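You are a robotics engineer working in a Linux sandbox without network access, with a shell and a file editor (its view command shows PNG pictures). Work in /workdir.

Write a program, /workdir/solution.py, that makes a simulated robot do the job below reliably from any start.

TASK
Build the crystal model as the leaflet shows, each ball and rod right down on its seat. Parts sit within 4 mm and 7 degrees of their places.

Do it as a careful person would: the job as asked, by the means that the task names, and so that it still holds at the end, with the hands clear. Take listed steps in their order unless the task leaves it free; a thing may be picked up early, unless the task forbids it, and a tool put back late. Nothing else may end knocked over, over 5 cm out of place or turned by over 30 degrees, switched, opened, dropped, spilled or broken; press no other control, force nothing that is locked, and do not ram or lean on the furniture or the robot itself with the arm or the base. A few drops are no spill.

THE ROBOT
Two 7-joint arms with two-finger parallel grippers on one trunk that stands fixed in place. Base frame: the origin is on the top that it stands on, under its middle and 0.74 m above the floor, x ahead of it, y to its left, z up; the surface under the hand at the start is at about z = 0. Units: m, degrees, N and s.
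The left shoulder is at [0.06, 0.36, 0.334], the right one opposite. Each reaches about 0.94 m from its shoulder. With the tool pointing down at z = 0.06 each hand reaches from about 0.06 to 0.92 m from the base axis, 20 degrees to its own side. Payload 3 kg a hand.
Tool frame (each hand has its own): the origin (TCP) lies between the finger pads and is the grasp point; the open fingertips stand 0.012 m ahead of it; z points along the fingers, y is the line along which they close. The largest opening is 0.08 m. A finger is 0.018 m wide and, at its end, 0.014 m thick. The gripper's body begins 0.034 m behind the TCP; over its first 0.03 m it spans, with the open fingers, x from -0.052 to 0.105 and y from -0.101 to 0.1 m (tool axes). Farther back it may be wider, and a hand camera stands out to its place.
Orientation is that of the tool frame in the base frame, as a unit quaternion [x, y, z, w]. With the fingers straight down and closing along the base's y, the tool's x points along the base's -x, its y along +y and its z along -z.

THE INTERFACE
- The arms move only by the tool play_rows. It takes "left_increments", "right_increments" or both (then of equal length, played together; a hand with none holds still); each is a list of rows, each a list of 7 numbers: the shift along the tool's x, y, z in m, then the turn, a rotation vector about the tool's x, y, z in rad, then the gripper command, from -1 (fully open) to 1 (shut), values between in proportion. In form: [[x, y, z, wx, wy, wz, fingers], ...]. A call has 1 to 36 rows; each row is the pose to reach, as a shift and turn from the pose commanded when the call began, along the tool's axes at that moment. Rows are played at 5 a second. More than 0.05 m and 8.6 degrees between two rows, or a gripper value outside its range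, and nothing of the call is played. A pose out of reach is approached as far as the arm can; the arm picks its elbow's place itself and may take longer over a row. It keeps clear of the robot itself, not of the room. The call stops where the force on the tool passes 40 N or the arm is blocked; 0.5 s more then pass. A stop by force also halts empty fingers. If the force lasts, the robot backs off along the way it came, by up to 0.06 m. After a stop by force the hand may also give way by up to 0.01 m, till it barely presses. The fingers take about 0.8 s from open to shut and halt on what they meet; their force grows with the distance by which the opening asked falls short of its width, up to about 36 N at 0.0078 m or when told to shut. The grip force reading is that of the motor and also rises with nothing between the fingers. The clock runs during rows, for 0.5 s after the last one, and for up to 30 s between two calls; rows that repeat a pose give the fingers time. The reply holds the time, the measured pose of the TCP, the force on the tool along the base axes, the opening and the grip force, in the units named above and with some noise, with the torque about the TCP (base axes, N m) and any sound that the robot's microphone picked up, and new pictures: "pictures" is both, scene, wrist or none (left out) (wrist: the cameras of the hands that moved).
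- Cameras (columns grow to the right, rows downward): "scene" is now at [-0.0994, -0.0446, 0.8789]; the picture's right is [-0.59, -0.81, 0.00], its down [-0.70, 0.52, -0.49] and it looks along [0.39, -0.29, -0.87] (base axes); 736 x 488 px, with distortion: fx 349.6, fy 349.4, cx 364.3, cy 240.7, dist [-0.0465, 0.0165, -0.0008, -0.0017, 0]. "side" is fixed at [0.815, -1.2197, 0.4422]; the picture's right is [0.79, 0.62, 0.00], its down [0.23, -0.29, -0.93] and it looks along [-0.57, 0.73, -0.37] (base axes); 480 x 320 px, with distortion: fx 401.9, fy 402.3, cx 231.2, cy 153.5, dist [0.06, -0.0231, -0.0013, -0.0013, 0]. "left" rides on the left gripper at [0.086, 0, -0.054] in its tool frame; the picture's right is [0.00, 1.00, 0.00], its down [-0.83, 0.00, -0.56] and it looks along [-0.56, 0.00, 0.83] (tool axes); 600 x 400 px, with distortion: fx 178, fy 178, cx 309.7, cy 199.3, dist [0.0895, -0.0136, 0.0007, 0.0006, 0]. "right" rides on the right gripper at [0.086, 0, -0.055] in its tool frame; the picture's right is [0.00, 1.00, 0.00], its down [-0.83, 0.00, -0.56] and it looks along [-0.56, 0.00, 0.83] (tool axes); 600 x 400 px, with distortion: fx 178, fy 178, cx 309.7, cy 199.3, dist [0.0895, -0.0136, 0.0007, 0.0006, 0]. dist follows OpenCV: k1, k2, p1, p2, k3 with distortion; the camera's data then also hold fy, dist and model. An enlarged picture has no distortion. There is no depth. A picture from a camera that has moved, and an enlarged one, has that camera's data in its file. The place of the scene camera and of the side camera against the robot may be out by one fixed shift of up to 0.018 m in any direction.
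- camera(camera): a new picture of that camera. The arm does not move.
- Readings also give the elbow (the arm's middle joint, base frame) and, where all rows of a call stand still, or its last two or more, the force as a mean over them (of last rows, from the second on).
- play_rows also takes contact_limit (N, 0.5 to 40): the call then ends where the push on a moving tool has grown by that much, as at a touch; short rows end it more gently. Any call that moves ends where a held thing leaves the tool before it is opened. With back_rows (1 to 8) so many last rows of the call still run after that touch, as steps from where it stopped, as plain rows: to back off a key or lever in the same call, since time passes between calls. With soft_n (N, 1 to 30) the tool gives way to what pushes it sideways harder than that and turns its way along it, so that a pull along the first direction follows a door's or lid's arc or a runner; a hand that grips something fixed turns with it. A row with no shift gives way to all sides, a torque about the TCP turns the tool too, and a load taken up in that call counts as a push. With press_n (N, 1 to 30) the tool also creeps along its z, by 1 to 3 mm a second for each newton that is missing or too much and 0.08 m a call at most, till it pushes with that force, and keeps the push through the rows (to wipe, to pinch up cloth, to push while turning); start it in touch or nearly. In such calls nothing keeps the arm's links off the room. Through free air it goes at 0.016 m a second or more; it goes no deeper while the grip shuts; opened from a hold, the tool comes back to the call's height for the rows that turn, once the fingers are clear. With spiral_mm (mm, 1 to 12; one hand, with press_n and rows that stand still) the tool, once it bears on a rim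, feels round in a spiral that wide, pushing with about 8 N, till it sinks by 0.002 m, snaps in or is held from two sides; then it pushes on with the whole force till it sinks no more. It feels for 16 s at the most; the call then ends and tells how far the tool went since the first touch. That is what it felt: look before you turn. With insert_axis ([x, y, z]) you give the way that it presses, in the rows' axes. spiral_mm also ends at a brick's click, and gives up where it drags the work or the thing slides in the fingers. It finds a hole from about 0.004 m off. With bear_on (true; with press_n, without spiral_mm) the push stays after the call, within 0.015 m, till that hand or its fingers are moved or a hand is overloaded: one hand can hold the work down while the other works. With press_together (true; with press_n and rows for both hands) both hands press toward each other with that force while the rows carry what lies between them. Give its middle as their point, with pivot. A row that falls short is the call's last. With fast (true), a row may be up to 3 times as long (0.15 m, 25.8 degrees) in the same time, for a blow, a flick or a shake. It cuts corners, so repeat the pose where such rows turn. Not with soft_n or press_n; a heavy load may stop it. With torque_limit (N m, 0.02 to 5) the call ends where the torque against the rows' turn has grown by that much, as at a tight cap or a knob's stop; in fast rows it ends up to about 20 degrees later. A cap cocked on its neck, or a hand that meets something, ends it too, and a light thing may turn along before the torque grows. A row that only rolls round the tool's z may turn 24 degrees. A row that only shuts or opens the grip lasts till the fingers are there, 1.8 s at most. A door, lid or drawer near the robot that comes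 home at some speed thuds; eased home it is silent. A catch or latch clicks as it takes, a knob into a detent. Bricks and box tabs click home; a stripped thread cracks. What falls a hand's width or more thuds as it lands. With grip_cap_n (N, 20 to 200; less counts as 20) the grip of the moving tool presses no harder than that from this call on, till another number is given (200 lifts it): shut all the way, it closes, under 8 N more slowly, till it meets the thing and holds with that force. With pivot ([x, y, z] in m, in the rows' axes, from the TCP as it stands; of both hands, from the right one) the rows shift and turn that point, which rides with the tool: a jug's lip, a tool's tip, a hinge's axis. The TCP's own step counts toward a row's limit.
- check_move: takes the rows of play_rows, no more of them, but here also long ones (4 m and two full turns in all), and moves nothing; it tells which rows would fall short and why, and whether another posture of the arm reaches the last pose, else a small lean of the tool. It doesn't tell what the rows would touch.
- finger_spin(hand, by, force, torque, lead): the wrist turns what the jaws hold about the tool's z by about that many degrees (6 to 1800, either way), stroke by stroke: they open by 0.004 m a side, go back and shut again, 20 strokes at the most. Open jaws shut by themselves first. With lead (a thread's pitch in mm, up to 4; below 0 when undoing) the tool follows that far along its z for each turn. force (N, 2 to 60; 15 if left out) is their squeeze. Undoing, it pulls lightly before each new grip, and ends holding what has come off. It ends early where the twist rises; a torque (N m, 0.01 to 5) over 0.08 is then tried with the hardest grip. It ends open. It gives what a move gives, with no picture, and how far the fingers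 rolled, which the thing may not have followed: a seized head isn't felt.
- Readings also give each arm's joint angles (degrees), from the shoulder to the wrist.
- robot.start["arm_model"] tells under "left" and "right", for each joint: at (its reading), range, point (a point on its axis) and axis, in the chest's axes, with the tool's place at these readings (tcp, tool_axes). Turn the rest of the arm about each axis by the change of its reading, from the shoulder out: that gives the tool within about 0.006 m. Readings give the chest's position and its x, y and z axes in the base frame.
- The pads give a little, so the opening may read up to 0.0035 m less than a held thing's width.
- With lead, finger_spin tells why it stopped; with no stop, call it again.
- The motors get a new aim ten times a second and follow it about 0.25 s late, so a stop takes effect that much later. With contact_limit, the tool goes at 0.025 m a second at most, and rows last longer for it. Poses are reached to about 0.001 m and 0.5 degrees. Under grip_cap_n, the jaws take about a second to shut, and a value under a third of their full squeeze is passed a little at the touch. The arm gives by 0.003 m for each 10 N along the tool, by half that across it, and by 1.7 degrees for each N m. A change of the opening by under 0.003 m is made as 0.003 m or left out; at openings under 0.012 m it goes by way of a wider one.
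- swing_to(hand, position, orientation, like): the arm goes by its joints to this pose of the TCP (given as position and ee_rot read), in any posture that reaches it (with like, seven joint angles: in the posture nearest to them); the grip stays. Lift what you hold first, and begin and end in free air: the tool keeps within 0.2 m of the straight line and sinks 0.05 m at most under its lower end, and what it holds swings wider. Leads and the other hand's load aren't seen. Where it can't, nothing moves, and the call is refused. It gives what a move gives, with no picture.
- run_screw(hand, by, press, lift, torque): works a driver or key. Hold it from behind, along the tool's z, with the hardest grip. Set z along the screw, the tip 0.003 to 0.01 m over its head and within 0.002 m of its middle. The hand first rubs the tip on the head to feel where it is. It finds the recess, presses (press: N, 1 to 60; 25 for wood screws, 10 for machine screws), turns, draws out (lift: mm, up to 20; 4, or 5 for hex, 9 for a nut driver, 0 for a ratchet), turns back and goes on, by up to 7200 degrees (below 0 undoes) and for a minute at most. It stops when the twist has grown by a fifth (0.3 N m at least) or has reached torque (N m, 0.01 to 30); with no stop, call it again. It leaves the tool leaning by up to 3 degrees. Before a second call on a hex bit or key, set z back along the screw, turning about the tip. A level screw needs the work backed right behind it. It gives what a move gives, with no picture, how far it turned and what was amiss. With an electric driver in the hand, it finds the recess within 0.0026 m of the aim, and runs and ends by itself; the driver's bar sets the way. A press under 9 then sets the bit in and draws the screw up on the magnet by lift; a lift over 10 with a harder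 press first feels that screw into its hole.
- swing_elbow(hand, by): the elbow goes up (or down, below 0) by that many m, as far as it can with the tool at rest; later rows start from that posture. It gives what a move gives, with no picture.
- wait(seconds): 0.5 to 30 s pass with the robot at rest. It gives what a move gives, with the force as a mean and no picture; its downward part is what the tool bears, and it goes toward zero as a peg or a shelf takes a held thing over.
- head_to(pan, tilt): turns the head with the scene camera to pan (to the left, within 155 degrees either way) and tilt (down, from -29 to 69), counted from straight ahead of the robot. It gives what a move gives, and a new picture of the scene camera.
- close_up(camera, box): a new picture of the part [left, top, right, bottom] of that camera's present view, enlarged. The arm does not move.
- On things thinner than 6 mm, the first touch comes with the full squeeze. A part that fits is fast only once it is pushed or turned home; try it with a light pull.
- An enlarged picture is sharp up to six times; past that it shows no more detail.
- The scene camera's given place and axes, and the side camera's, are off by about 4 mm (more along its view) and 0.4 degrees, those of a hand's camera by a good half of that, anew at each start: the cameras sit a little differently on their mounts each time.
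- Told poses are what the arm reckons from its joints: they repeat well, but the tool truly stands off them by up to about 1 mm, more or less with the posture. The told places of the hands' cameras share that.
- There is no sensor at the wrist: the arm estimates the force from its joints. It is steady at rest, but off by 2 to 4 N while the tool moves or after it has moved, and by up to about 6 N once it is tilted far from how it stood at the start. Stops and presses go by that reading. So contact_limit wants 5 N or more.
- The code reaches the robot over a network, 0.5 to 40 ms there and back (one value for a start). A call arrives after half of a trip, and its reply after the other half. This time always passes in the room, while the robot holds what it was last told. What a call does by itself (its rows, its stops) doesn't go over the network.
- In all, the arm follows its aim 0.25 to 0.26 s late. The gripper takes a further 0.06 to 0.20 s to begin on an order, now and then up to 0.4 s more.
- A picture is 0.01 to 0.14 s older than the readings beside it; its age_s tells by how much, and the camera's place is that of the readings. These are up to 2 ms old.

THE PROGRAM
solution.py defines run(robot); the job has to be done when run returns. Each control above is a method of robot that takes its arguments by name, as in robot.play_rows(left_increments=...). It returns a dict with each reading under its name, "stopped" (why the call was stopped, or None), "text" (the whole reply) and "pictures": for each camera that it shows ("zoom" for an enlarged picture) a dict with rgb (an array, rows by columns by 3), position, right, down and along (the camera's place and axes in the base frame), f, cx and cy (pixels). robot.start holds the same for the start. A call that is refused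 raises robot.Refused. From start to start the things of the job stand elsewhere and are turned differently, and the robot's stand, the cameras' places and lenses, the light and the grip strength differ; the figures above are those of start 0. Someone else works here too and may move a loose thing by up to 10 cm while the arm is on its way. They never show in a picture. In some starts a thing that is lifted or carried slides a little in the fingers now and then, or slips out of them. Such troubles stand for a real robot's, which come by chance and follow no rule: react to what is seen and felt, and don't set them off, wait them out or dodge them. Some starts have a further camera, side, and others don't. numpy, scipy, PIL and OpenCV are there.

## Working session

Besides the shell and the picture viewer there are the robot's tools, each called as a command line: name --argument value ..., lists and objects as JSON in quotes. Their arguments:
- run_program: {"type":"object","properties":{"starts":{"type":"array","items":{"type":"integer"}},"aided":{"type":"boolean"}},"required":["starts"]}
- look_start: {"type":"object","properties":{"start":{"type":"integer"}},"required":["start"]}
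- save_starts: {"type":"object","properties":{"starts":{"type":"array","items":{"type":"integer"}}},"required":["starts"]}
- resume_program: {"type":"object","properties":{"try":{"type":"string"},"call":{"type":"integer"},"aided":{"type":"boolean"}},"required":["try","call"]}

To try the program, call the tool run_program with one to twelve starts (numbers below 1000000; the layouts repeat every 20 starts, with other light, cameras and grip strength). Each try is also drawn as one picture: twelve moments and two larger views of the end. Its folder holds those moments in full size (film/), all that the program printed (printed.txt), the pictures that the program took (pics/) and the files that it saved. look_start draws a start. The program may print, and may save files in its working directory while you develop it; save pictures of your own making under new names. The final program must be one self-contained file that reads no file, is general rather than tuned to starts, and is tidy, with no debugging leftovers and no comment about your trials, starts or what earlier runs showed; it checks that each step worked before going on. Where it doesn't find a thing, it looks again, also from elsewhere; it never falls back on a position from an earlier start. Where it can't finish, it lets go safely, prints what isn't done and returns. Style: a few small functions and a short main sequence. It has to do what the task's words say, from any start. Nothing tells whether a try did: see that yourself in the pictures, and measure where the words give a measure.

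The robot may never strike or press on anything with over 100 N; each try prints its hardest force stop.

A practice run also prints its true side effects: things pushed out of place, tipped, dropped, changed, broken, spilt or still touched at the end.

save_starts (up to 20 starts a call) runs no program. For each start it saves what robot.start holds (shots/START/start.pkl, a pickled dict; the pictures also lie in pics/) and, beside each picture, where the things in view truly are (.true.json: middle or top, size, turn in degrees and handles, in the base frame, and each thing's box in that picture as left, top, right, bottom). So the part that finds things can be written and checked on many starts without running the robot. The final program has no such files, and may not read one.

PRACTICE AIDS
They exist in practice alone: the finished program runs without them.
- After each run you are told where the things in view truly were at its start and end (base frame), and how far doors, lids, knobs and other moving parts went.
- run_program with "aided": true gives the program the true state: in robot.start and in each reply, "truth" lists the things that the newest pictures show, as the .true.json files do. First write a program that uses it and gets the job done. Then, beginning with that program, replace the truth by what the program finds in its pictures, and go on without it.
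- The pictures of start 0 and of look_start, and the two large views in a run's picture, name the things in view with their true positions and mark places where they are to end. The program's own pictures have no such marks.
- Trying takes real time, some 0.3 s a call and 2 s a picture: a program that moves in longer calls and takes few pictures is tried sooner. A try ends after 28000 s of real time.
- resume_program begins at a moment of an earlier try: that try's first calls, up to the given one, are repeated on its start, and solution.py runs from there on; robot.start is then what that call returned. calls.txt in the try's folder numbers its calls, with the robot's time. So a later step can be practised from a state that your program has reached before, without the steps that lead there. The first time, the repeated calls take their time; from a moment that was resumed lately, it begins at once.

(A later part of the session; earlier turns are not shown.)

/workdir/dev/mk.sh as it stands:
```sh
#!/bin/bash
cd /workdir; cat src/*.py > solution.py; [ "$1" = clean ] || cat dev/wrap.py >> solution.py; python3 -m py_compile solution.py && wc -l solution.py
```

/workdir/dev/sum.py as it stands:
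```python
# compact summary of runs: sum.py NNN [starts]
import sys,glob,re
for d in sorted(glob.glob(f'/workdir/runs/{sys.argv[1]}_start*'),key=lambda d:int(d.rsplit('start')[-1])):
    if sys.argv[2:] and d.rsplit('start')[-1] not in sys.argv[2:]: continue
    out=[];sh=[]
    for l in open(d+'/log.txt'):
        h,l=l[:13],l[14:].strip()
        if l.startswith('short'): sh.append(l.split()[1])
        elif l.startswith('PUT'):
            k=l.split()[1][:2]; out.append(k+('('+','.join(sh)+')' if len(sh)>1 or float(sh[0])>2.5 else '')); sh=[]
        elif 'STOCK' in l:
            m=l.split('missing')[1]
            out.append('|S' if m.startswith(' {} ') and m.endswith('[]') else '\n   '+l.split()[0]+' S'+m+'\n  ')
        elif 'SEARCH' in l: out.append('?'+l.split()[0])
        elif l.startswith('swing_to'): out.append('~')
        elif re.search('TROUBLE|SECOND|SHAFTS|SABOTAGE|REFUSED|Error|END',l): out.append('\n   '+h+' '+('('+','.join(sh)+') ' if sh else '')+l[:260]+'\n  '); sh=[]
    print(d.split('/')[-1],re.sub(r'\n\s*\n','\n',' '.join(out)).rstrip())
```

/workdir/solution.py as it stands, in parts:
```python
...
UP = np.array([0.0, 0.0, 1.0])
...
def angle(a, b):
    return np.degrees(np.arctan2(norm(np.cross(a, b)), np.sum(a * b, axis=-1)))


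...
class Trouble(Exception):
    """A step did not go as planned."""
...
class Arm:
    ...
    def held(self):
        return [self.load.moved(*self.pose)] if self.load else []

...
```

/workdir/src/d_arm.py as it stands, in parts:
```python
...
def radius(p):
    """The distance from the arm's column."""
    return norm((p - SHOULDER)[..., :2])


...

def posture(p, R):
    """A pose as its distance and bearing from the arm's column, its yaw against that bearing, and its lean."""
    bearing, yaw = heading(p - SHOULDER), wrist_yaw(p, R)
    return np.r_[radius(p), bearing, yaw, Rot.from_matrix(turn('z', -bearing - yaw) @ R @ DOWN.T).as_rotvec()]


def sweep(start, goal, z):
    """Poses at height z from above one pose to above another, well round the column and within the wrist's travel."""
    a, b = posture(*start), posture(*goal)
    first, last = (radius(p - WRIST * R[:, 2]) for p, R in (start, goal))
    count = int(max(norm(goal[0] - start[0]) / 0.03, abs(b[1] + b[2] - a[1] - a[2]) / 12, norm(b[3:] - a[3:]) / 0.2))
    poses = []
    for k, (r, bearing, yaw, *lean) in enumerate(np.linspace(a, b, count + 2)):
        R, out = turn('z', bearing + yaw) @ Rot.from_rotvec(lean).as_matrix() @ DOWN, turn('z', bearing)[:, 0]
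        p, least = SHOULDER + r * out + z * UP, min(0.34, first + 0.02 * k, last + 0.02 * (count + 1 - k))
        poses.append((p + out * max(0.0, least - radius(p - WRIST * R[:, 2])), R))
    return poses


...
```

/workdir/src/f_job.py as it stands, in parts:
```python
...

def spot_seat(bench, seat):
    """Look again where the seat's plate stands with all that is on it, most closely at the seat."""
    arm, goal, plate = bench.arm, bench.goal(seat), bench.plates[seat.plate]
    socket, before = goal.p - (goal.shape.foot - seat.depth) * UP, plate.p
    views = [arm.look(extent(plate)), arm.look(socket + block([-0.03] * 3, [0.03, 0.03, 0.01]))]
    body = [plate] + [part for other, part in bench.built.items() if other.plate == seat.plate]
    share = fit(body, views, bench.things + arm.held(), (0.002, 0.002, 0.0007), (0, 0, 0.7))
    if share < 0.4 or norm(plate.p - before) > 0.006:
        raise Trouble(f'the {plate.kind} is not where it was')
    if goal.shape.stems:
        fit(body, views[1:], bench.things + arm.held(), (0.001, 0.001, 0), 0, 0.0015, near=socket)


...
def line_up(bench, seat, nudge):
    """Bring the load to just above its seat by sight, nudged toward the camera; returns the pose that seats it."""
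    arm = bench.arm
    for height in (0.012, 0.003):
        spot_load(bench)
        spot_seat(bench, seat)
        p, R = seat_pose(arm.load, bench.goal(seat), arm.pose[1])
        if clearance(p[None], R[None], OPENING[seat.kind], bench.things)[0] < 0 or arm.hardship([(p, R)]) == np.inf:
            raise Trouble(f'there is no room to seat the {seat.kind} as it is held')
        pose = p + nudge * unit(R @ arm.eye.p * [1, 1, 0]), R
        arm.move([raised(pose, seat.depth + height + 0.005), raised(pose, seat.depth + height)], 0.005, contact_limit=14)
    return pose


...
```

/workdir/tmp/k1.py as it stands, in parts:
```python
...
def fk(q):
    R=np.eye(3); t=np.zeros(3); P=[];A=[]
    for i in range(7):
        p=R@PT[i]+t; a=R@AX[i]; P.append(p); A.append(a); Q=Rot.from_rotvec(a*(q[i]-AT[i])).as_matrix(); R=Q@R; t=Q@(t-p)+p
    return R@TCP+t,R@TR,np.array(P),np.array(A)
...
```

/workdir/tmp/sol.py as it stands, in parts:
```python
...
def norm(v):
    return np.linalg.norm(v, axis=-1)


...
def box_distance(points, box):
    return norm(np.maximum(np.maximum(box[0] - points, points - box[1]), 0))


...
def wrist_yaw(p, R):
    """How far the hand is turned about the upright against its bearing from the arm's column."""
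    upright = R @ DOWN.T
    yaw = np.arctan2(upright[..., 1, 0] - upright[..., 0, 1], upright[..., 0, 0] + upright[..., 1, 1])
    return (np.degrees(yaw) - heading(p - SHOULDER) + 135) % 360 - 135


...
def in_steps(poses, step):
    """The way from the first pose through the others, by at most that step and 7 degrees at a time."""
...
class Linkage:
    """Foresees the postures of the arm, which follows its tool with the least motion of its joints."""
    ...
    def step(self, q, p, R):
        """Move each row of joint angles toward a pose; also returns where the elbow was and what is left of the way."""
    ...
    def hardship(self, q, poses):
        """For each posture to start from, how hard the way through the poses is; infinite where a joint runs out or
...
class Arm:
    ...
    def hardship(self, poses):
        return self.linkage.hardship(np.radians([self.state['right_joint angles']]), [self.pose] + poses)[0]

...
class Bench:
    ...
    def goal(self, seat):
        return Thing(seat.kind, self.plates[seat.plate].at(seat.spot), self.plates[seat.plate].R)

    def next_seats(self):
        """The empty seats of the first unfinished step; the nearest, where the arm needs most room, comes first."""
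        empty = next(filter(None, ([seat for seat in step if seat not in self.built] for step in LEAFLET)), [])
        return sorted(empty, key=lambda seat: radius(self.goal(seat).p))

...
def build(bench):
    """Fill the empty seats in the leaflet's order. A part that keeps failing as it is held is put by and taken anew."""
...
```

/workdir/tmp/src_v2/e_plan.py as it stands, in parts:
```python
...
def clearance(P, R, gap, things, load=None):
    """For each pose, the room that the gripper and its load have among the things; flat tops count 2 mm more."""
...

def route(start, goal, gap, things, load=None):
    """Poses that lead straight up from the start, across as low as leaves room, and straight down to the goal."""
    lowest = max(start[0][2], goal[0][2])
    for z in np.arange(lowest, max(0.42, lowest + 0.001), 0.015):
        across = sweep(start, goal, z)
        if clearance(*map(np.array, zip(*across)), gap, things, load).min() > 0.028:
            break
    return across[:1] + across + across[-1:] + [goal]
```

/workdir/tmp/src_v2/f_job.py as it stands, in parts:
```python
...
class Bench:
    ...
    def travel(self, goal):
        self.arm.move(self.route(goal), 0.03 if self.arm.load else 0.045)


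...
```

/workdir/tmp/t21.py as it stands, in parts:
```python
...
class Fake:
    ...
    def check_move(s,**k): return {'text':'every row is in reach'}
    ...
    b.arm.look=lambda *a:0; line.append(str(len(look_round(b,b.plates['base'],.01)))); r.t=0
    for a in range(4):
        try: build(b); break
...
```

```bash
cd /workdir; (python3 tmp/t21.py 1 2 3 4 5 6 7 8 9 > tmp/o1.txt 2>&1 &  python3 tmp/t21.py 10 12 13 14 15 16 17 18 19 > tmp/o2.txt 2>&1; wait); cat tmp/o1.txt tmp/o2.txt | cut -c1-200
```

```text
1 cpu 37 t 588 swings 14 minx -0.119 miss 0.1 built 20 5 6 5 3
2 cpu 34 t 548 swings 15 minx -0.086 miss 0.7 built 20 5 6 5 3
3 cpu 35 t 591 swings 18 minx -0.134 miss 0.9 built 19 5 6 5 3 [2] the red ball cannot be brought to a seat as it is held [2] the red ball cannot be brought to a seat as it is held [2] the red ball ha
4 cpu 32 t 529 swings 10 minx -0.076 miss 0.6 built 20 5 6 5 3
5 cpu 30 t 587 swings 17 minx -0.099 miss 0.3 built 20 5 6 5 3
6 cpu 33 t 561 swings 15 minx -0.113 miss 1.0 built 20 5 6 5 3
7 cpu 29 t 324 swings 6 minx -0.085 miss 0.2 built 9 5 6 5 3 [9] the stemmed ball had to be set down on the way [9] the stemmed ball had to be set down on the way [9] the stemmed ball had to be set do
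8 cpu 33 t 537 swings 13 minx -0.102 miss 0.7 built 20 5 6 5 3
9 cpu 37 t 583 swings 15 minx -0.107 miss 1.0 built 20 5 6 5 3
10 cpu 37 t 328 swings 7 minx -0.062 miss 0.1 built 9 5 6 5 3 [9] the stemmed ball had to be set down on the way [9] the stemmed ball had to be set down on the way [9] the stemmed ball had to be set d
12 cpu 38 t 519 swings 7 minx -0.078 miss 0.3 built 20 5 6 5 3
13 cpu 33 t 549 swings 13 minx -0.083 miss 0.7 built 20 5 6 5 3
14 cpu 33 t 547 swings 15 minx -0.105 miss 0.1 built 20 5 6 5 3
15 cpu 13 t 102 swings 2 minx -0.085 miss 0.0 built 3 5 6 5 3 [3] the green ball cannot be brought to a seat as it is held [3] the green ball cannot be brought to a seat as it is held [3] the green ba
16 cpu 36 t 513 swings 11 minx -0.118 miss 0.5 built 19 5 6 5 3 [19] no green ball was found that can be brought to its seat [19] no green ball was found that can be brought to its seat [19] no green 
17 cpu 32 t 560 swings 15 minx -0.085 miss 0.3 built 20 5 6 5 3
18 cpu 34 t 494 swings 8 minx -0.086 miss 11.0 built 20 5 6 5 3
19 cpu 30 t 646 swings 23 minx -0.110 miss 1.7 built 20 5 6 5 3
```

```bash
cd /workdir; cat >> tmp/t21.py <<'E'
    if os.environ.get('D') and b.next_seats():
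        L=b.arm.linkage; h0=Linkage.hardship; N=[0]
        def hs(s,q,poses):
            c=h0(s,q,poses)
            if len(q)>1 and N[0]<int(os.environ['D']):
                N[0]+=1; S=in_steps(poses,.015); W=[]
                for P in S:
                    q,e,left=s.step(q,*P); W.append((np.hypot(box_distance(e,((-0.06,-1,0.44),(1,-0.2,1)))/.04,left/.002),q,e,left))
                w=np.array([x[0] for x in W]); j=w.max(0).argmin(); i=w[:,j].argmax()
                print('  ',sys._getframe(1).f_code.co_name,f'cost {c.min():.1f} seed {j} step {i}/{len(S)} w {w[i,j]:.1f} p',S[i][0].round(2),f'yaw {wrist_yaw(*S[i]):.0f} q',np.degrees(W[i][1][j]).round().astype(int),'elb',W[i][2][j].round(2),f'left {W[i][3][j]*1e3:.1f}')
            return c
        Linkage.hardship=hs; b.failures=0
        try: build(b)
        except Trouble as e: print(e)
        Linkage.hardship=h0
E
sed -i 's/    for a in range(4):/    for a in range(1 if os.environ.get("D") else 4):/' tmp/t21.py; (D=5 python3 tmp/t21.py 7 15 > tmp/o1.txt 2>&1 &  D=5 python3 tmp/t21.py 0 3 > tmp/o2.txt 2>&1; wait); cat tmp/o1.txt tmp/o2.txt | cut -c1-200
```

```text
7 cpu 28 t 264 swings 6 minx -0.085 miss 0.2 built 9 5 6 5 3 [9] the stemmed ball had to be set down on the way
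   reach_for cost 0.7 seed 6 step 40/44 w 0.7 p [ 0.25 -0.52  0.16] yaw 11 q [-69 -32  37 174  23  48 -26] elb [ 0.02 -0.25  0.64] left 1.3
   go cost 0.3 seed 2 step 54/100 w 0.0 p [ 0.43 -0.19  0.18] yaw 25 q [ 31  -3  -5 145  -7  49 -19] elb [ 0.13 -0.33  0.65] left 0.0
   go cost inf seed 7 step 61/88 w 1.8 p [ 0.25 -0.52  0.37] yaw 11 q [-78 -58  29 153  18  92 -35] elb [ 0.05 -0.13  0.56] left 0.0
   go cost inf seed 2 step 56/88 w 3.4 p [ 0.25 -0.52  0.29] yaw 71 q [ 15 -71 -42 164 -44  94 -25] elb [-0.19 -0.49  0.5 ] left 0.0
   go cost inf seed 6 step 61/88 w 1.6 p [ 0.25 -0.52  0.37] yaw 1 q [-76 -56  27 153  18  92 -24] elb [ 0.04 -0.14  0.57] left 0.0
the stemmed ball had to be set down on the way
15 cpu 12 t 78 swings 2 minx -0.085 miss 0.0 built 3 5 6 5 3 [3] the green ball cannot be brought to a seat as it is held
   go cost inf seed 6 step 71/102 w 1.8 p [ 0.2  -0.54  0.35] yaw 2 q [-92 -59  32 154  19  97 -28] elb [ 0.11 -0.13  0.56] left 0.0
   go cost inf seed 6 step 71/102 w 1.9 p [ 0.2  -0.54  0.35] yaw 11 q [-90 -60  32 155  17  96 -36] elb [ 0.1  -0.12  0.55] left 0.0
   go cost inf seed 8 step 72/104 w 2.2 p [ 0.2  -0.54  0.35] yaw 21 q [-91 -62  34 155  17  95 -47] elb [ 0.11 -0.11  0.54] left 0.0
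   go cost inf seed 8 step 69/102 w 2.5 p [ 0.2  -0.54  0.32] yaw 31 q [-92 -66  40 160  21  91 -58] elb [ 0.12 -0.1   0.52] left 0.0
   go cost inf seed 8 step 68/102 w 2.9 p [ 0.2  -0.54  0.31] yaw 41 q [-95 -72  46 162  26  90 -71] elb [ 0.14 -0.08  0.49] left 0.0
the green ball cannot be brought to a seat as it is held
0 cpu 24 t 505 swings 20 minx -0.120 miss 0.9 built 13 5 6 5 3 [13] the corner rod had to be set down on the way
   reach_for cost 1.6 seed 8 step 46/48 w 1.1 p [ 0.18 -0.44  0.16] yaw 152 q [ -50  -26    6  174   13   74 -174] elb [-0.01 -0.31  0.65] left 2.1
   go cost 0.7 seed 0 step 58/116 w 0.0 p [ 0.3  -0.14  0.13] yaw 88 q [102 -51 -98 164 -26  36 -94] elb [ 0.2  -0.59  0.52] left 0.0
   go cost inf seed 7 step 47/96 w 1.8 p [ 0.18 -0.44  0.15] yaw 152 q [ -53  -22   10  174   15   71 -176] elb [-0.   -0.33  0.65] left 3.5
   go cost inf seed 8 step 88/98 w 2.7 p [ 0.38 -0.51  0.38] yaw 58 q [-110  -83   51  140   54  108 -111] elb [ 0.22 -0.09  0.43] left 0.0
   go cost 0.7 seed 0 step 54/108 w 0.0 p [ 0.3  -0.2   0.13] yaw 87 q [ 83 -56 -97 169 -36  40 -89] elb [ 0.12 -0.63  0.5 ] left 0.0
the corner rod had to be set down on the way
3 cpu 10 t 56 swings 4 minx -0.134 miss 0.0 built 2 5 6 5 3 [2] the red ball cannot be brought to a seat as it is held
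   go cost inf seed 5 step 69/98 w 1.9 p [ 0.27 -0.49  0.35] yaw -9 q [-73 -59  32 155  23  92 -19] elb [ 0.03 -0.12  0.56] left 0.0
   go cost inf seed 0 step 29/98 w 2.6 p [ 0.27 -0.49  0.32] yaw 0 q [ 11 -59 -35 158 -25  88  28] elb [-0.16 -0.45  0.55] left 0.0
   go cost inf seed 6 step 69/98 w 1.9 p [ 0.27 -0.49  0.35] yaw -19 q [-72 -58  31 155  24  93 -10] elb [ 0.03 -0.13  0.56] left 0.0
   go cost inf seed 8 step 29/98 w 2.0 p [ 0.27 -0.49  0.32] yaw 10 q [-70 -59  35 159  23  87 -36] elb [ 0.02 -0.12  0.55] left 0.0
   go cost inf seed 5 step 68/98 w 2.3 p [ 0.27 -0.49  0.34] yaw -29 q [-79 -62  35 157  30  93  -5] elb [ 0.06 -0.11  0.54] left 0.0
the red ball cannot be brought to a seat as it is held
```

```bash
cd /workdir; cat > tmp/ed.py <<'E'
def sub(p,a,b):
    p='/workdir/src/'+p; s=open(p).read(); assert s.count(a)==1,(p,a,s.count(a)); open(p,'w').write(s.replace(a,b))
def cut(p,a,z,b):
    p='/workdir/src/'+p; s=open(p).read(); i=s.index(a); j=s.index(z,i) if z else len(s); open(p,'w').write(s[:i]+b+s[j:])
E
cd tmp; python3 - <<'E'
from ed import *
sub('d_arm.py','''def sweep(start, goal, z):
    """Poses at height z from above one pose to above another, well round the column and within the wrist's travel."""''','''def sweep(start, goal):
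    """Poses from one pose to another, well round the column and within the wrist's travel."""''')
sub('d_arm.py','''its yaw against that bearing, and its lean."""''','''its height, its yaw against that bearing, and its lean."""''')
sub('d_arm.py','np.r_[radius(p), bearing, yaw, Rot','np.r_[radius(p), bearing, p[2], yaw, Rot')
sub('d_arm.py','abs(b[1] + b[2] - a[1] - a[2]) / 12, norm(b[3:] - a[3:]) / 0.2','abs(b[1] + b[3] - a[1] - a[3]) / 12, norm(b[4:] - a[4:]) / 0.2')
sub('d_arm.py','(r, bearing, yaw, *lean)','(r, bearing, z, yaw, *lean)')
cut('e_plan.py','def route(','','''def route(start, goal, gap, things, load=None):
    """Poses that lead straight up from the start, across as low as leaves room, and straight down to the goal."""
    P, R = map(np.array, zip(*sweep(start, goal)))
    while P[:, 2].min() < 0.42 and clearance(P, R, gap, things, load).min() < 0.028:
        P[:, 2] = np.maximum(P[:, 2], P[:, 2].min() + 0.015)
    across = list(zip(P, R))
    return across[:1] + across + across[-1:] + [goal]
''')
E
cd ..; sed -i 's/def posture(p, R):/def posture(p, R):/' src/d_arm.py; (D=3 python3 tmp/t21.py 7 15 18 > tmp/o1.txt 2>&1 &  D=3 python3 tmp/t21.py 0 3 10 > tmp/o2.txt 2>&1; wait); cat tmp/o1.txt tmp/o2.txt | cut -c1-200
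```

```text
7 cpu 38 t 504 swings 9 minx -0.094 miss 0.1 built 20 5 6 5 3
15 cpu 31 t 553 swings 14 minx -0.086 miss 1.1 built 20 5 6 5 3
18 cpu 4 t 23 swings 3 minx -0.077 miss 1.3 built 0 5 6 5 3 [0] there is no room to seat the green ball as it is held
   go cost 1.8 seed 1 step 22/62 w 0.9 p [ 0.33 -0.47  0.12] yaw 12 q [ 47 -30 -89 171 -67  33  33] elb [ 0.03 -0.43  0.65] left 1.8
there is no room to seat the green ball as it is held
0 cpu 34 t 610 swings 19 minx -0.109 miss 0.9 built 20 5 6 5 3
3 cpu 31 t 540 swings 14 minx -0.133 miss 2.9 built 20 5 6 5 3
10 cpu 37 t 510 swings 11 minx -0.092 miss 1.1 built 20 5 6 5 3
```

```bash
cd /workdir/tmp; python3 - <<'E'
from ed import *
sub('f_job.py','''        spot_seat(bench, seat)
        p, R = seat_pose''','''        if angle(arm.held()[0].axis, UP) > 8:
            raise Trouble(f'the {seat.kind} has swung in the fingers')
        spot_seat(bench, seat)
        p, R = seat_pose''')
sub('f_job.py',' or arm.hardship([(p, R)]) == np.inf:',':')
E
cd ..; python3 - <<'E'
p='dev/sum.py'; s=open(p).read()
s=s.replace("    print(d.split('/')[-1],","    T=open(d+'/log.txt').read(); E=[float(x) for x in re.findall(r'elb \\[ *(-?[\\d.]+)',T)]\n    print(d.split('/')[-1],'elb',min(E),set(re.findall(r\"'([^']*leant on[^']*)'\",T)) or '',")
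s=s.replace("elif l.startswith('swing_to'): out.append('~')","elif l.startswith('swing_elbow'): out.append('^')")
open(p,'w').write(s)
E
dev/mk.sh; python3 -m pyflakes solution.py 2>/dev/null | head; (D=3 python3 tmp/t21.py 18 19 1 2 4 5 > tmp/o1.txt 2>&1 &  D=3 python3 tmp/t21.py 6 8 9 11 12 13 14 17 > tmp/o2.txt 2>&1; wait); cat tmp/o1.txt tmp/o2.txt | cut -c1-200
```

```text
1515 solution.py
18 cpu 38 t 490 swings 9 minx -0.094 miss 3.9 built 20 5 6 5 3
19 cpu 30 t 599 swings 20 minx -0.116 miss 1.1 built 20 5 6 5 3
1 cpu 32 t 592 swings 17 minx -0.117 miss 6.3 built 20 5 6 5 3
2 cpu 33 t 519 swings 14 minx -0.090 miss 0.2 built 20 5 6 5 3
4 cpu 32 t 536 swings 13 minx -0.091 miss 0.1 built 20 5 6 5 3
5 cpu 31 t 543 swings 14 minx -0.083 miss 1.7 built 20 5 6 5 3
6 cpu 35 t 552 swings 15 minx -0.111 miss 0.6 built 20 5 6 5 3
8 cpu 35 t 518 swings 13 minx -0.104 miss 0.5 built 20 5 6 5 3
9 cpu 33 t 544 swings 13 minx -0.070 miss 2.1 built 20 5 6 5 3
11 cpu 36 t 486 swings 10 minx -0.093 miss 0.9 built 20 5 6 5 3
12 cpu 36 t 511 swings 7 minx -0.093 miss 0.2 built 20 5 6 5 3
13 cpu 32 t 520 swings 12 minx -0.086 miss 0.5 built 20 5 6 5 3
14 cpu 31 t 493 swings 9 minx -0.105 miss 0.9 built 20 5 6 5 3
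17 cpu 33 t 527 swings 13 minx -0.091 miss 1.3 built 20 5 6 5 3
```

run_program --starts '[0,1,7,11,15,19]' --aided true

```text
start 0: the program ran to its end; ended at 1628 s after 1287 calls; force stops 0; side effects: none; picture: runs/018_start0/film.png
truly, at the start (base frame, m): crystal model base middle [0.255, -0.5, 0.018], turned 95.0 degrees; green ball middle [0.356, -0.881, 0.025], turned 87.0 degrees; green ball middle [0.359, -0.827, 0.025], turned 87.0 degrees; green ball middle [0.363, -0.719, 0.025], turned 87.0 degrees; green ball middle [0.366, -0.665, 0.025], turned 87.0 degrees; green ball middle [0.301, -0.878, 0.025], turned 87.0 degrees; green ball middle [0.306, -0.77, 0.025], turned 87.0 degrees; green ball middle [0.308, -0.717, 0.025], turned 87.0 degrees; green ball middle [0.311, -0.663, 0.025], turned 87.0 degrees; red ball middle [0.361, -0.773, 0.025], turned 87.0 degrees; red ball middle [0.304, -0.824, 0.025], turned 87.0 degrees; square frame middle [0.188, -0.765, 0.021], turned 87.0 degrees; stemmed red ball middle [0.305, -0.322, 0.073], turned 92.0 degrees; corner rod middle [0.185, -0.327, 0.075], turned 92.0 degrees; stemmed red ball middle [0.303, -0.262, 0.073], turned 92.0 degrees; corner rod middle [0.183, -0.267, 0.075], turned 92.0 degrees
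truly, at the end (base frame, m): crystal model base middle [0.254, -0.499, 0.018], turned 95.0 degrees; green ball middle [0.179, -0.435, 0.18], turned 158.0 degrees; green ball middle [0.19, -0.575, 0.18], turned 87.0 degrees; green ball middle [0.318, -0.423, 0.18], turned 107.0 degrees; green ball middle [0.33, -0.563, 0.18], turned 77.0 degrees; green ball middle [0.179, -0.435, 0.041], turned 153.0 degrees; green ball middle [0.19, -0.575, 0.041], turned 95.0 degrees; green ball middle [0.318, -0.424, 0.041], turned -164.0 degrees; green ball middle [0.33, -0.563, 0.041], turned 98.0 degrees; red ball middle [0.254, -0.499, 0.181], turned 107.0 degrees; red ball middle [0.254, -0.499, 0.041], turned 168.0 degrees; square frame middle [0.254, -0.499, 0.16], turned 95.0 degrees; stemmed red ball middle [0.184, -0.505, 0.069], turned 52.0 degrees; corner rod middle [0.19, -0.575, 0.107], turned -28.0 degrees; stemmed red ball middle [0.323, -0.493, 0.069], turned 32.0 degrees; corner rod middle [0.33, -0.563, 0.107], turned -18.0 degrees
Looking again: the green ball has swung in the fingers.
Looking again: the green ball slipped out of the fingers.
Looking again: a pose was out of reach.
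Looking again: the stemmed ball is not where it was.
Looking again: a pose was out of reach.
Looking again: a pose was out of reach.
Looking again: the stemmed ball had to be set down on the way.
Looking again: a pose was out of reach.
Looking again: a pose was out of reach.
Looking again: the stemmed ball had to be set down on the way.
Looking again: a pose was out of reach.
Looking again: a pose was out of reach.
Looking again: the stemmed ball had to be set down on the way.
The model is built.

start 1: the program ran to its end; ended at 1082 s after 862 calls; force stops 0; side effects: none; picture: runs/018_start1/film.png
truly, at the start (base frame, m): crystal model base middle [0.298, -0.495, 0.018], turned -82.0 degrees; green ball middle [0.364, -0.883, 0.025], turned 87.0 degrees; green ball middle [0.367, -0.829, 0.025], turned 87.0 degrees; green ball middle [0.374, -0.721, 0.025], turned 87.0 degrees; green ball middle [0.377, -0.667, 0.025], turned 87.0 degrees; green ball middle [0.309, -0.88, 0.025], turned 87.0 degrees; green ball middle [0.315, -0.772, 0.025], turned 87.0 degrees; green ball middle [0.319, -0.718, 0.025], turned 87.0 degrees; green ball middle [0.322, -0.664, 0.025], turned 87.0 degrees; red ball middle [0.37, -0.775, 0.025], turned 87.0 degrees; red ball middle [0.312, -0.826, 0.025], turned 87.0 degrees; square frame middle [0.198, -0.765, 0.021], turned 87.0 degrees; stemmed red ball middle [0.339, -0.325, 0.073], turned 86.0 degrees; corner rod middle [0.22, -0.316, 0.075], turned 86.0 degrees; stemmed red ball middle [0.344, -0.265, 0.073], turned 86.0 degrees; corner rod middle [0.224, -0.256, 0.075], turned 86.0 degrees
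truly, at the end (base frame, m): crystal model base middle [0.298, -0.495, 0.018], turned -82.0 degrees; green ball middle [0.218, -0.436, 0.18], turned 166.0 degrees; green ball middle [0.238, -0.574, 0.18], turned 86.0 degrees; green ball middle [0.358, -0.416, 0.181], turned 117.0 degrees; green ball middle [0.377, -0.555, 0.181], turned 96.0 degrees; green ball middle [0.238, -0.574, 0.041], turned 96.0 degrees; green ball middle [0.219, -0.435, 0.041], turned -162.0 degrees; green ball middle [0.357, -0.416, 0.041], turned 97.0 degrees; green ball middle [0.377, -0.555, 0.041], turned 107.0 degrees; red ball middle [0.298, -0.495, 0.181], turned 116.0 degrees; red ball middle [0.298, -0.495, 0.041], turned 67.0 degrees; square frame middle [0.298, -0.495, 0.16], turned 98.0 degrees; stemmed red ball middle [0.228, -0.505, 0.069], turned 46.0 degrees; corner rod middle [0.377, -0.555, 0.107], turned -4.0 degrees; stemmed red ball middle [0.307, -0.564, 0.069], turned 6.0 degrees; corner rod middle [0.357, -0.416, 0.107], turned 45.0 degrees
Looking again: a pose was out of reach.
Looking again: a pose was out of reach.
Looking again: the red ball had to be laid down on the way.
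The model is built.

start 7: the program ran to its end; ended at 1068 s after 1060 calls; force stops 0; side effects: none; picture: runs/018_start7/film.png
truly, at the start (base frame, m): crystal model base middle [0.317, -0.527, 0.018], turned 177.0 degrees; green ball middle [0.496, -0.934, 0.025], turned 89.0 degrees; green ball middle [0.497, -0.88, 0.025], turned 89.0 degrees; green ball middle [0.5, -0.772, 0.025], turned 89.0 degrees; green ball middle [0.501, -0.718, 0.025], turned 89.0 degrees; green ball middle [0.441, -0.933, 0.025], turned 89.0 degrees; green ball middle [0.444, -0.825, 0.025], turned 89.0 degrees; green ball middle [0.445, -0.771, 0.025], turned 89.0 degrees; green ball middle [0.446, -0.717, 0.025], turned 89.0 degrees; red ball middle [0.499, -0.826, 0.025], turned 89.0 degrees; red ball middle [0.442, -0.879, 0.025], turned 89.0 degrees; square frame middle [0.326, -0.822, 0.021], turned 89.0 degrees; stemmed red ball middle [0.435, -0.37, 0.073], turned 90.0 degrees; corner rod middle [0.315, -0.37, 0.075], turned 90.0 degrees; stemmed red ball middle [0.435, -0.31, 0.073], turned 90.0 degrees; corner rod middle [0.315, -0.31, 0.075], turned 90.0 degrees
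truly, at the end (base frame, m): crystal model base middle [0.317, -0.528, 0.018], turned 177.0 degrees; green ball middle [0.384, -0.601, 0.18], turned 130.0 degrees; green ball middle [0.244, -0.594, 0.18], turned 98.0 degrees; green ball middle [0.25, -0.454, 0.18], turned 109.0 degrees; green ball middle [0.39, -0.461, 0.18], turned 118.0 degrees; green ball middle [0.383, -0.601, 0.041], turned 109.0 degrees; green ball middle [0.244, -0.594, 0.041], turned -160.0 degrees; green ball middle [0.39, -0.461, 0.041], turned 99.0 degrees; green ball middle [0.25, -0.454, 0.041], turned -82.0 degrees; red ball middle [0.317, -0.527, 0.181], turned 108.0 degrees; red ball middle [0.317, -0.527, 0.041], turned 107.0 degrees; square frame middle [0.317, -0.528, 0.16], turned 177.0 degrees; stemmed red ball middle [0.247, -0.524, 0.069], turned 19.0 degrees; corner rod middle [0.25, -0.454, 0.107], turned 73.0 degrees; stemmed red ball middle [0.386, -0.531, 0.069], turned 70.0 degrees; corner rod middle [0.383, -0.601, 0.107], turned 38.0 degrees
Looking again: the stemmed ball had to be set down on the way.
Looking again: the stemmed ball had to be set down on the way.
Looking again: the stemmed ball had to be set down on the way.
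Looking again: the stemmed ball had to be set down on the way.
Looking again: the stemmed ball had to be set down on the way.
Looking again: the stemmed ball had to be set down on the way.
Looking again: the stemmed ball had to be set down on the way.
Looking again: the stemmed ball had to be set down on the way.
The model is built.

start 11: the program ran to its end; ended at 663 s after 642 calls; force stops 0; side effects: none; picture: runs/018_start11/film.png
truly, at the start (base frame, m): crystal model base middle [0.313, -0.564, 0.018], turned 89.0 degrees; green ball middle [0.461, -0.936, 0.025], turned 89.0 degrees; green ball middle [0.462, -0.882, 0.025], turned 89.0 degrees; green ball middle [0.464, -0.774, 0.025], turned 89.0 degrees; green ball middle [0.465, -0.72, 0.025], turned 89.0 degrees; green ball middle [0.406, -0.935, 0.025], turned 89.0 degrees; green ball middle [0.408, -0.827, 0.025], turned 89.0 degrees; green ball middle [0.409, -0.773, 0.025], turned 89.0 degrees; green ball middle [0.41, -0.719, 0.025], turned 89.0 degrees; red ball middle [0.463, -0.828, 0.025], turned 89.0 degrees; red ball middle [0.407, -0.881, 0.025], turned 89.0 degrees; square frame middle [0.29, -0.825, 0.021], turned 89.0 degrees; stemmed red ball middle [0.435, -0.368, 0.073], turned 91.0 degrees; corner rod middle [0.315, -0.37, 0.075], turned 91.0 degrees; stemmed red ball middle [0.434, -0.308, 0.073], turned 91.0 degrees; corner rod middle [0.314, -0.31, 0.075], turned 91.0 degrees
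truly, at the end (base frame, m): crystal model base middle [0.313, -0.564, 0.018], turned 89.0 degrees; green ball middle [0.382, -0.636, 0.18], turned 89.0 degrees; green ball middle [0.242, -0.633, 0.18], turned 88.0 degrees; green ball middle [0.385, -0.496, 0.18], turned 129.0 degrees; green ball middle [0.245, -0.493, 0.18], turned 109.0 degrees; green ball middle [0.242, -0.633, 0.041], turned 99.0 degrees; green ball middle [0.244, -0.493, 0.041], turned 111.0 degrees; green ball middle [0.385, -0.496, 0.041], turned 118.0 degrees; green ball middle [0.382, -0.636, 0.041], turned 99.0 degrees; red ball middle [0.313, -0.564, 0.181], turned 99.0 degrees; red ball middle [0.313, -0.564, 0.041], turned 99.0 degrees; square frame middle [0.313, -0.564, 0.16], turned 179.0 degrees; stemmed red ball middle [0.314, -0.494, 0.069], turned 61.0 degrees; corner rod middle [0.245, -0.493, 0.107], turned 61.0 degrees; stemmed red ball middle [0.383, -0.565, 0.069], turned 61.0 degrees; corner rod middle [0.382, -0.636, 0.107], turned 39.0 degrees
The model is built.

start 15: the program ran to its end; ended at 831 s after 751 calls; force stops 0; side effects: none; picture: runs/018_start15/film.png
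truly, at the start (base frame, m): crystal model base middle [0.278, -0.476, 0.018], turned -98.0 degrees; green ball middle [0.414, -0.878, 0.025], turned 88.0 degrees; green ball middle [0.415, -0.825, 0.025], turned 88.0 degrees; green ball middle [0.418, -0.717, 0.025], turned 88.0 degrees; green ball middle [0.42, -0.663, 0.025], turned 88.0 degrees; green ball middle [0.359, -0.877, 0.025], turned 88.0 degrees; green ball middle [0.362, -0.769, 0.025], turned 88.0 degrees; green ball middle [0.363, -0.715, 0.025], turned 88.0 degrees; green ball middle [0.436, -0.576, 0.017], turned 15.0 degrees; red ball middle [0.417, -0.771, 0.025], turned 88.0 degrees; red ball middle [0.36, -0.823, 0.025], turned 88.0 degrees; square frame middle [0.244, -0.766, 0.021], turned 88.0 degrees; stemmed red ball middle [0.385, -0.32, 0.073], turned 90.0 degrees; corner rod middle [0.265, -0.32, 0.075], turned 90.0 degrees; stemmed red ball middle [0.385, -0.26, 0.073], turned 90.0 degrees; corner rod middle [0.265, -0.26, 0.075], turned 90.0 degrees
truly, at the end (base frame, m): crystal model base middle [0.278, -0.476, 0.018], turned -98.0 degrees; green ball middle [0.199, -0.536, 0.18], turned 88.0 degrees; green ball middle [0.338, -0.555, 0.18], turned 128.0 degrees; green ball middle [0.338, -0.555, 0.041], turned 93.0 degrees; green ball middle [0.218, -0.397, 0.041], turned 0.0 degrees; green ball middle [0.357, -0.416, 0.18], turned 139.0 degrees; green ball middle [0.199, -0.536, 0.041], turned 97.0 degrees; green ball middle [0.357, -0.416, 0.041], turned 129.0 degrees; green ball middle [0.218, -0.397, 0.18], turned 35.0 degrees; red ball middle [0.278, -0.476, 0.041], turned 146.0 degrees; red ball middle [0.278, -0.475, 0.181], turned 28.0 degrees; square frame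 middle [0.278, -0.476, 0.16], turned 82.0 degrees; stemmed red ball middle [0.209, -0.466, 0.069], turned 60.0 degrees; corner rod middle [0.218, -0.397, 0.107], turned 102.0 degrees; stemmed red ball middle [0.268, -0.545, 0.069], turned 0.0 degrees; corner rod middle [0.338, -0.555, 0.107], turned 29.0 degrees
Looking again: a pose was out of reach.
The model is built.

start 19: the program ran to its end; ended at 209 s after 232 calls; force stops 0; side effects: cell ba6 is still touched; picture: runs/018_start19/film.png
truly, at the start (base frame, m): crystal model base middle [0.26, -0.492, 0.018], turned 18.0 degrees; green ball middle [0.395, -0.883, 0.025], turned 90.0 degrees; green ball middle [0.395, -0.829, 0.025], turned 90.0 degrees; green ball middle [0.395, -0.721, 0.025], turned 90.0 degrees; green ball middle [0.395, -0.667, 0.025], turned 90.0 degrees; green ball middle [0.34, -0.883, 0.025], turned 90.0 degrees; green ball middle [0.34, -0.775, 0.025], turned 90.0 degrees; green ball middle [0.34, -0.721, 0.025], turned 90.0 degrees; green ball middle [0.34, -0.667, 0.025], turned 90.0 degrees; red ball middle [0.395, -0.775, 0.025], turned 90.0 degrees; red ball middle [0.34, -0.829, 0.025], turned 90.0 degrees; square frame middle [0.222, -0.775, 0.021], turned 90.0 degrees; stemmed red ball middle [0.335, -0.32, 0.073], turned 90.0 degrees; corner rod middle [0.215, -0.32, 0.075], turned 90.0 degrees; stemmed red ball middle [0.335, -0.26, 0.073], turned 90.0 degrees; corner rod middle [0.215, -0.26, 0.075], turned 90.0 degrees
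truly, at the end (base frame, m): crystal model base middle [0.26, -0.492, 0.018], turned 18.0 degrees; green ball middle [0.395, -0.883, 0.025], turned 90.0 degrees; green ball middle [0.395, -0.829, 0.025], turned 90.0 degrees; green ball middle [0.395, -0.721, 0.025], turned 90.0 degrees; green ball middle [0.395, -0.667, 0.025], turned 90.0 degrees; green ball middle [0.172, -0.447, 0.041], turned 171.0 degrees; green ball middle [0.305, -0.404, 0.041], turned 170.0 degrees; green ball middle [0.214, -0.581, 0.063], turned 131.0 degrees; green ball middle [0.34, -0.667, 0.025], turned 90.0 degrees; red ball middle [0.395, -0.775, 0.025], turned 90.0 degrees; red ball middle [0.26, -0.492, 0.041], turned 122.0 degrees; square frame middle [0.222, -0.775, 0.021], turned 90.0 degrees; stemmed red ball middle [0.335, -0.32, 0.073], turned 90.0 degrees; corner rod middle [0.215, -0.32, 0.075], turned 90.0 degrees; stemmed red ball middle [0.335, -0.26, 0.073], turned 90.0 degrees; corner rod middle [0.215, -0.26, 0.075], turned 90.0 degrees
Looking again: a pose was out of reach.
Looking again: a pose was out of reach.
Looking again: a pose was out of reach.
Looking again: a pose was out of reach.
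Looking again: a pose was out of reach.
Looking again: a pose was out of reach.
Looking again: a pose was out of reach.
Looking again: a pose was out of reach.
Looking again: a pose was out of reach.
Looking again: a pose was out of reach.
Looking again: a pose was out of reach.
Looking again: a pose was out of reach.
Looking again: a pose was out of reach.
Looking again: a pose was out of reach.
Looking again: a pose was out of reach.
Looking again: a pose was out of reach.
Looking again: a pose was out of reach.
Looking again: a pose was out of reach.
Looking again: a pose was out of reach.
Looking again: a pose was out of reach.
Not on its seat: green ball, green ball, centre rod, stemmed ball, stemmed ball, stemmed ball, stemmed ball, corner rod, corner rod, corner rod, corner rod, frame, green ball, green ball, green ball, green ball, red ball
```

```bash
cd /workdir; for k in 0 1 15 19; do grep -h -B2 "TROUBLE in \(put\|carry\|take\) : a pose" runs/018_start$k/log.txt | grep "play" | tail -n 2 | sed 's/ tip ([^)]*)//;s/ F .* gap [0-9.]*//;s/right hand out of reach, approached as far as the arm can//;s/  */ /g' | cut -c1-260| sed "s/^/$k /"; done; echo;  grep -h -B8 -m1 "TROUBLE" runs/018_start19/log.txt | grep "play\|swing" | sed 's/ tip ([^)]*)//;s/ F .* gap [0-9.]*//;s/  */ /g' | cut -c1-130;  grep -h -A5 -m1 "TROUBLE" runs/018_start19/log.txt | grep "play\|swing" | sed 's/ tip ([^)]*)//;s/ F .* gap [0-9.]*//;s/right hand out of reach, approached as far as the arm can//;s/  */ /g' | cut -c1-250; echo; grep -h "  check" runs/018_start7/log.txt | cut -c14-230 | sed 's/row [0-9, ]*//g' | cut -c1-120 | sort | uniq -c | sort -rn | head -5
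```

```text
0 [ 724 968.6] play 10 12 (249.5 -426.7 118.8) err (-0.3 0.1 12.1) q [ 41 -40 -67 174 -55 67 9] elb [-0.03 -0.54 0.59] [": row 6 (row 6: the arm would meet the robot's body; short by 0.004 m and 0.0 degrees)"]
0 [ 767 1027.3] play 10 12 (251.3 -426.8 120.9) err (0.4 -0.3 11.4) q [ 40 -42 -67 174 -55 67 9] elb [-0.03 -0.54 0.59] [": row 7 (row 7: the arm would meet the robot's body; short by 0.006 m and 0.0 degrees)"]
1 [ 84 137.9] play 8 14 (297.6 -495.7 76.3) err (-1.1 0.2 10.1) q [ 35 -11 -79 174 -37 15 62] elb [ 0.07 -0.45 0.65] [": row 5 (row 5: the arm would meet the robot's body; short by 0.005 m and 0.0 degrees)"]
1 [ 133 216.8] play 4 14 (299.1 -494.2 66.2) err (-0.0 0.7 8.3) q [ 47 -4 -85 174 -29 11 1] elb [ 0.11 -0.42 0.65] [": row 1 (row 1: the arm would meet the robot's body; short by 0.003 m and 0.0 degrees)"]
15 [ 109 158.8] play 8 14 (279.5 -476.8 85.9) err (0.7 0.2 13.5) q [ 29 -21 -73 174 -44 31 30] elb [ 0.02 -0.47 0.64] [": row 4 (row 4: the arm would meet the robot's body; short by 0.004 m and 0.0 degrees)"]
19 [ 151 174.8] play 3 14 (216.8 -580.3 64.9) err (-0.5 -0.5 7.4) q [ 14 -2 -76 174 -32 12 -30] elb [ 0.09 -0.44 0.65] [': row 2 (row 2: joint 4 at its end (1 is at the shoulder); short by 0.008 m and 0.0 degrees)']

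[ 145 173.2] play 7 14 (217.9 -579.6 66.2) err (0.6 0.3 -0.3) q [ 13 -3 -75 174 -34 12 -28] elb [ 0.08 -0.44 0.65] 
[ 151 174.8] play 3 14 (216.8 -580.3 64.9) err (-0.5 -0.5 7.4) q [ 14 -2 -76 174 -32 12 -30] elb [ 0.09 -0.44 0.65] ['right hand o
[ 152 175.5] play 6 (216.8 -580.4 65.0) err (0.0 -0.1 -59.9) q [ 14 -2 -76 174 -32 12 -30] elb [ 0.09 -0.44 0.65] [": row 1 (row 1: the arm would meet the robot's body; short by 0.012 m and 0.0 degrees)"]
[ 155 176.4] play 22 (216.8 -580.4 65.0) err (-243.2 -50.4 -315.0) q [ 14 -2 -76 174 -32 12 -30] elb [ 0.09 -0.44 0.65] [": row 1 (row 1: the arm would meet the robot's body; short by 0.015 m and 0.0 degrees)"]
```

```bash
cd /workdir; cat > tmp/k3.py <<'E'
from k1 import *
bad=[];ok=[]
for f in glob.glob('/workdir/runs/01[4-9]_start*/log.txt'):
    for l in open(f):
        g=re.search(r' q \[(.*?)\] elb',l)
        if g:
            q=tuple(float(x) for x in g[1].split())
            if q[3]>160: (bad if "meet the robot" in l else ok).append(q)
bad=sorted(set(bad)); ok=sorted(set(ok)-set(bad))
def feat(q):
    p,R,P,A=fk(np.radians(q)); s,w=P[0],P[5]; n=np.linalg.norm
    return [n(w-s-.07*A[1]),n(w-s+.07*A[1]),n(w-.1*A[4]-s-.07*A[1]),n(w-.1*A[4]-s+.07*A[1]),n((w-s)[:2]),n(w-s),w[2]]
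B=np.array([feat(q) for q in bad]); O=np.array([feat(q) for q in ok])
for q,b in zip(bad,B): print(np.array(q).astype(int),b)
print(len(O)); print(np.percentile(O,[0,0.5,1,2,5,10,25],axis=0))
for j in (0,1):
    for i in np.argsort(O[:,j])[:40:8]: print(j,np.array(ok[i]).astype(int),O[i])
E
cd tmp; python3 k3.py
```

```text
[-60 -64  75 174  84  38 -21] [0.15  0.279 0.135 0.266 0.211 0.213 0.357]
[-60 -64  75 174  85  37 -21] [0.15  0.279 0.135 0.266 0.211 0.213 0.357]
[-60 -64  75 174  85  38 -21] [0.15  0.279 0.135 0.266 0.211 0.213 0.357]
[ 14  -2 -76 174 -32  12 -30] [0.279 0.149 0.266 0.134 0.205 0.213 0.278]
[ 15 -37 -62 174 -58  38 -22] [0.275 0.157 0.262 0.143 0.212 0.213 0.346]
[ 15 -37 -62 174 -57  39 -21] [0.275 0.157 0.262 0.143 0.212 0.213 0.346]
[ 29 -21 -73 174 -44  31  30] [0.278 0.151 0.265 0.136 0.21  0.213 0.302]
[ 35 -11 -79 174 -37  15  62] [0.28  0.148 0.267 0.133 0.207 0.213 0.285]
[ 40 -42 -67 174 -55  67   9] [0.276 0.154 0.263 0.139 0.212 0.213 0.345]
[ 40 -42 -66 174 -55  68  10] [0.276 0.155 0.263 0.14  0.212 0.213 0.347]
[ 40 -21 -72 174 -48  27  46] [0.278 0.151 0.265 0.136 0.21  0.213 0.303]
[ 41 -42 -67 174 -56  68  10] [0.276 0.154 0.263 0.139 0.212 0.213 0.345]
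[ 41 -41 -67 174 -55  67   9] [0.276 0.154 0.263 0.139 0.212 0.213 0.343]
[ 41 -41 -66 174 -55  67   9] [0.276 0.155 0.263 0.14  0.212 0.213 0.345]
[ 41 -40 -67 174 -55  67   9] [0.276 0.154 0.263 0.139 0.212 0.213 0.342]
[ 47  -4 -85 174 -29  11   1] [0.28  0.147 0.267 0.132 0.205 0.213 0.278]
2230
[[0.147 0.147 0.132 0.131 0.19  0.213 0.242]
 [0.152 0.153 0.136 0.138 0.2   0.213 0.248]
 [0.154 0.156 0.139 0.141 0.202 0.213 0.252]
 [0.163 0.159 0.148 0.144 0.203 0.213 0.256]
 [0.179 0.169 0.165 0.154 0.207 0.213 0.269]
 [0.191 0.181 0.177 0.165 0.21  0.213 0.282]
 [0.223 0.209 0.207 0.193 0.214 0.224 0.327]]
0 [-99 -10  84 174  37  13 -72] [0.147 0.28  0.132 0.267 0.206 0.213 0.281]
0 [-82 -30  73 174  53  38 -42] [0.151 0.278 0.136 0.265 0.212 0.213 0.314]
0 [-62 -61  80 173  90  35 -24] [0.153 0.286 0.138 0.272 0.218 0.218 0.339]
0 [-73 -31  65 174  40  58 -21] [0.155 0.276 0.141 0.263 0.213 0.213 0.329]
0 [-91 -19  82 172  38  46 -19] [0.158 0.292 0.143 0.277 0.22  0.224 0.294]
1 [101  69 -94 174  72  82 -40] [0.28  0.147 0.267 0.131 0.212 0.213 0.327]
1 [   9  -60  -72  174  -28   81 -121] [0.278 0.151 0.265 0.136 0.211 0.213 0.36 ]
1 [   9  -50  -65  174  -24   70 -126] [0.276 0.155 0.263 0.141 0.21  0.213 0.363]
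1 [ 38 -44 -63 174 -53  70   8] [0.275 0.157 0.262 0.142 0.211 0.213 0.357]
1 [ 94  57 -85 172  76  69 -40] [0.292 0.157 0.277 0.142 0.219 0.224 0.289]
```

```bash
cd /workdir; grep "TOOK stem\|PUT stem\|TROUBLE in put\|TROUBLE in carry" runs/018_start7/log.txt | cut -c1-150 | head -24; cat > /tmp/t.py <<'E'
import numpy as np
from scipy.spatial.transform import Rotation as Rot
def run(robot):
    def show(n,r): print(n,np.round(r['right_position'],4),np.round(r['right_joint angles']),[l[:150] for l in r['text'].split('\n') if 'reach' in l or 'fall short' in l]); return r
    r=robot.start; R=Rot.from_quat(r['right_ee_rot']).as_matrix(); out=np.array([0.58,-0.81,0])
    for name,d in (('up',[0,0,.03]),('up+out',out*.005+[0,0,.03]),('out',out*.01),('out+up',out*.015+[0,0,.03])):
        print(name,robot.check_move(right_increments=[[*(np.array(d)@R*k/3).tolist(),0,0,0,1] for k in (1,2,3)])['text'][:200])
    for by in (0.03,-0.03):
        try: show(f'elbow {by}',robot.swing_elbow(hand='right',by=by))
        except robot.Refused as e: print('refused',e)
        print('up',robot.check_move(right_increments=[[*(np.array([0,0,.01*k])@R).tolist(),0,0,0,1] for k in (1,2,3)])['text'][:200])
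E
cp /tmp/t.py solution.py
```

```text
[ 217  241.3] TOOK stemmed ball cpu 1.6 posture [ 0.41 24.84  0.17 25.14 -0.    0.21 -0.  ] load (0.1 0.0 3.4) tilt 12 roll -0
[ 238  257.7] PUT stemmed ball 7 cpu 0.9 posture [  0.28 -20.15   0.17  60.01   0.02   0.2    0.  ]
[ 246  268.5] TOOK stemmed ball cpu 1.6 posture [ 0.39 16.82  0.17 33.17 -0.    0.21 -0.  ] load (0.0 0.0 3.4) tilt 12 roll -0
[ 267  285.3] PUT stemmed ball 8 cpu 0.9 posture [  0.35 -42.99   0.17   3.28   0.01   0.2    0.  ]
[ 275  299.5] TOOK stemmed ball cpu 1.9 posture [ 0.38  8.07  0.17 42.02 -0.    0.21 -0.  ] load (-0.4 0.0 3.4) tilt 12 roll 0
[ 296  314.6] PUT stemmed ball 9 cpu 1.1 posture [  0.37 -27.44   0.17  57.61   0.01   0.2    0.  ]
[ 304  325.1] TOOK stemmed ball cpu 1.5 posture [ 0.38 -0.98  0.17 30.81 -0.    0.21  0.  ] load (-0.2 0.0 3.7) tilt 12 roll -0
[ 325  338.4] TROUBLE in put : the stemmed ball had to be set down on the way
[ 355  379.1] TOOK stemmed ball cpu 1.6 posture [ 0.41 24.78  0.17 25.56 -0.    0.21 -0.  ] load (0.1 0.0 3.4) tilt 12 roll -0
[ 376  391.3] TROUBLE in put : the stemmed ball had to be set down on the way
[ 406  429.1] TOOK stemmed ball cpu 1.4 posture [ 0.39 16.76  0.17 33.07 -0.    0.21 -0.  ] load (-0.6 0.0 3.5) tilt 12 roll -0
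[ 427  440.9] TROUBLE in put : the stemmed ball had to be set down on the way
[ 457  480.1] TOOK stemmed ball cpu 1.2 posture [ 0.41 24.77  0.17 25.17 -0.    0.21 -0.  ] load (0.2 0.0 3.6) tilt 12 roll -0
[ 478  492.0] TROUBLE in put : the stemmed ball had to be set down on the way
[ 508  529.5] TOOK stemmed ball cpu 1.3 posture [ 0.39 16.72  0.17 33.11  0.    0.21 -0.  ] load (-0.1 0.0 3.0) tilt 12 roll 0
[ 529  541.3] TROUBLE in put : the stemmed ball had to be set down on the way
[ 559  580.2] TOOK stemmed ball cpu 1.4 posture [ 0.41 24.63  0.17 25.21 -0.01  0.21  0.  ] load (-0.2 0.0 3.4) tilt 12 roll -0
[ 580  592.3] TROUBLE in put : the stemmed ball had to be set down on the way
[ 610  630.0] TOOK stemmed ball cpu 1.4 posture [ 0.39 16.78  0.17 33.21 -0.    0.21  0.  ] load (-0.4 0.0 3.4) tilt 12 roll -0
[ 631  642.1] TROUBLE in put : the stemmed ball had to be set down on the way
[ 661  682.3] TOOK stemmed ball cpu 1.7 posture [ 0.41 24.8   0.17 25.55  0.    0.21 -0.  ] load (0.4 0.0 2.9) tilt 12 roll 0
[ 682  694.5] TROUBLE in put : the stemmed ball had to be set down on the way
[ 712  733.0] TOOK stemmed ball cpu 1.4 posture [ 0.39 16.76  0.17 33.22  0.    0.22 -0.  ] load (0.2 0.0 2.8) tilt 12 roll 0
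[ 735  755.8] PUT stemmed ball 10 cpu 1.1 posture [  0.25 -41.25   0.17   1.17   0.02   0.21  -0.  ]
```

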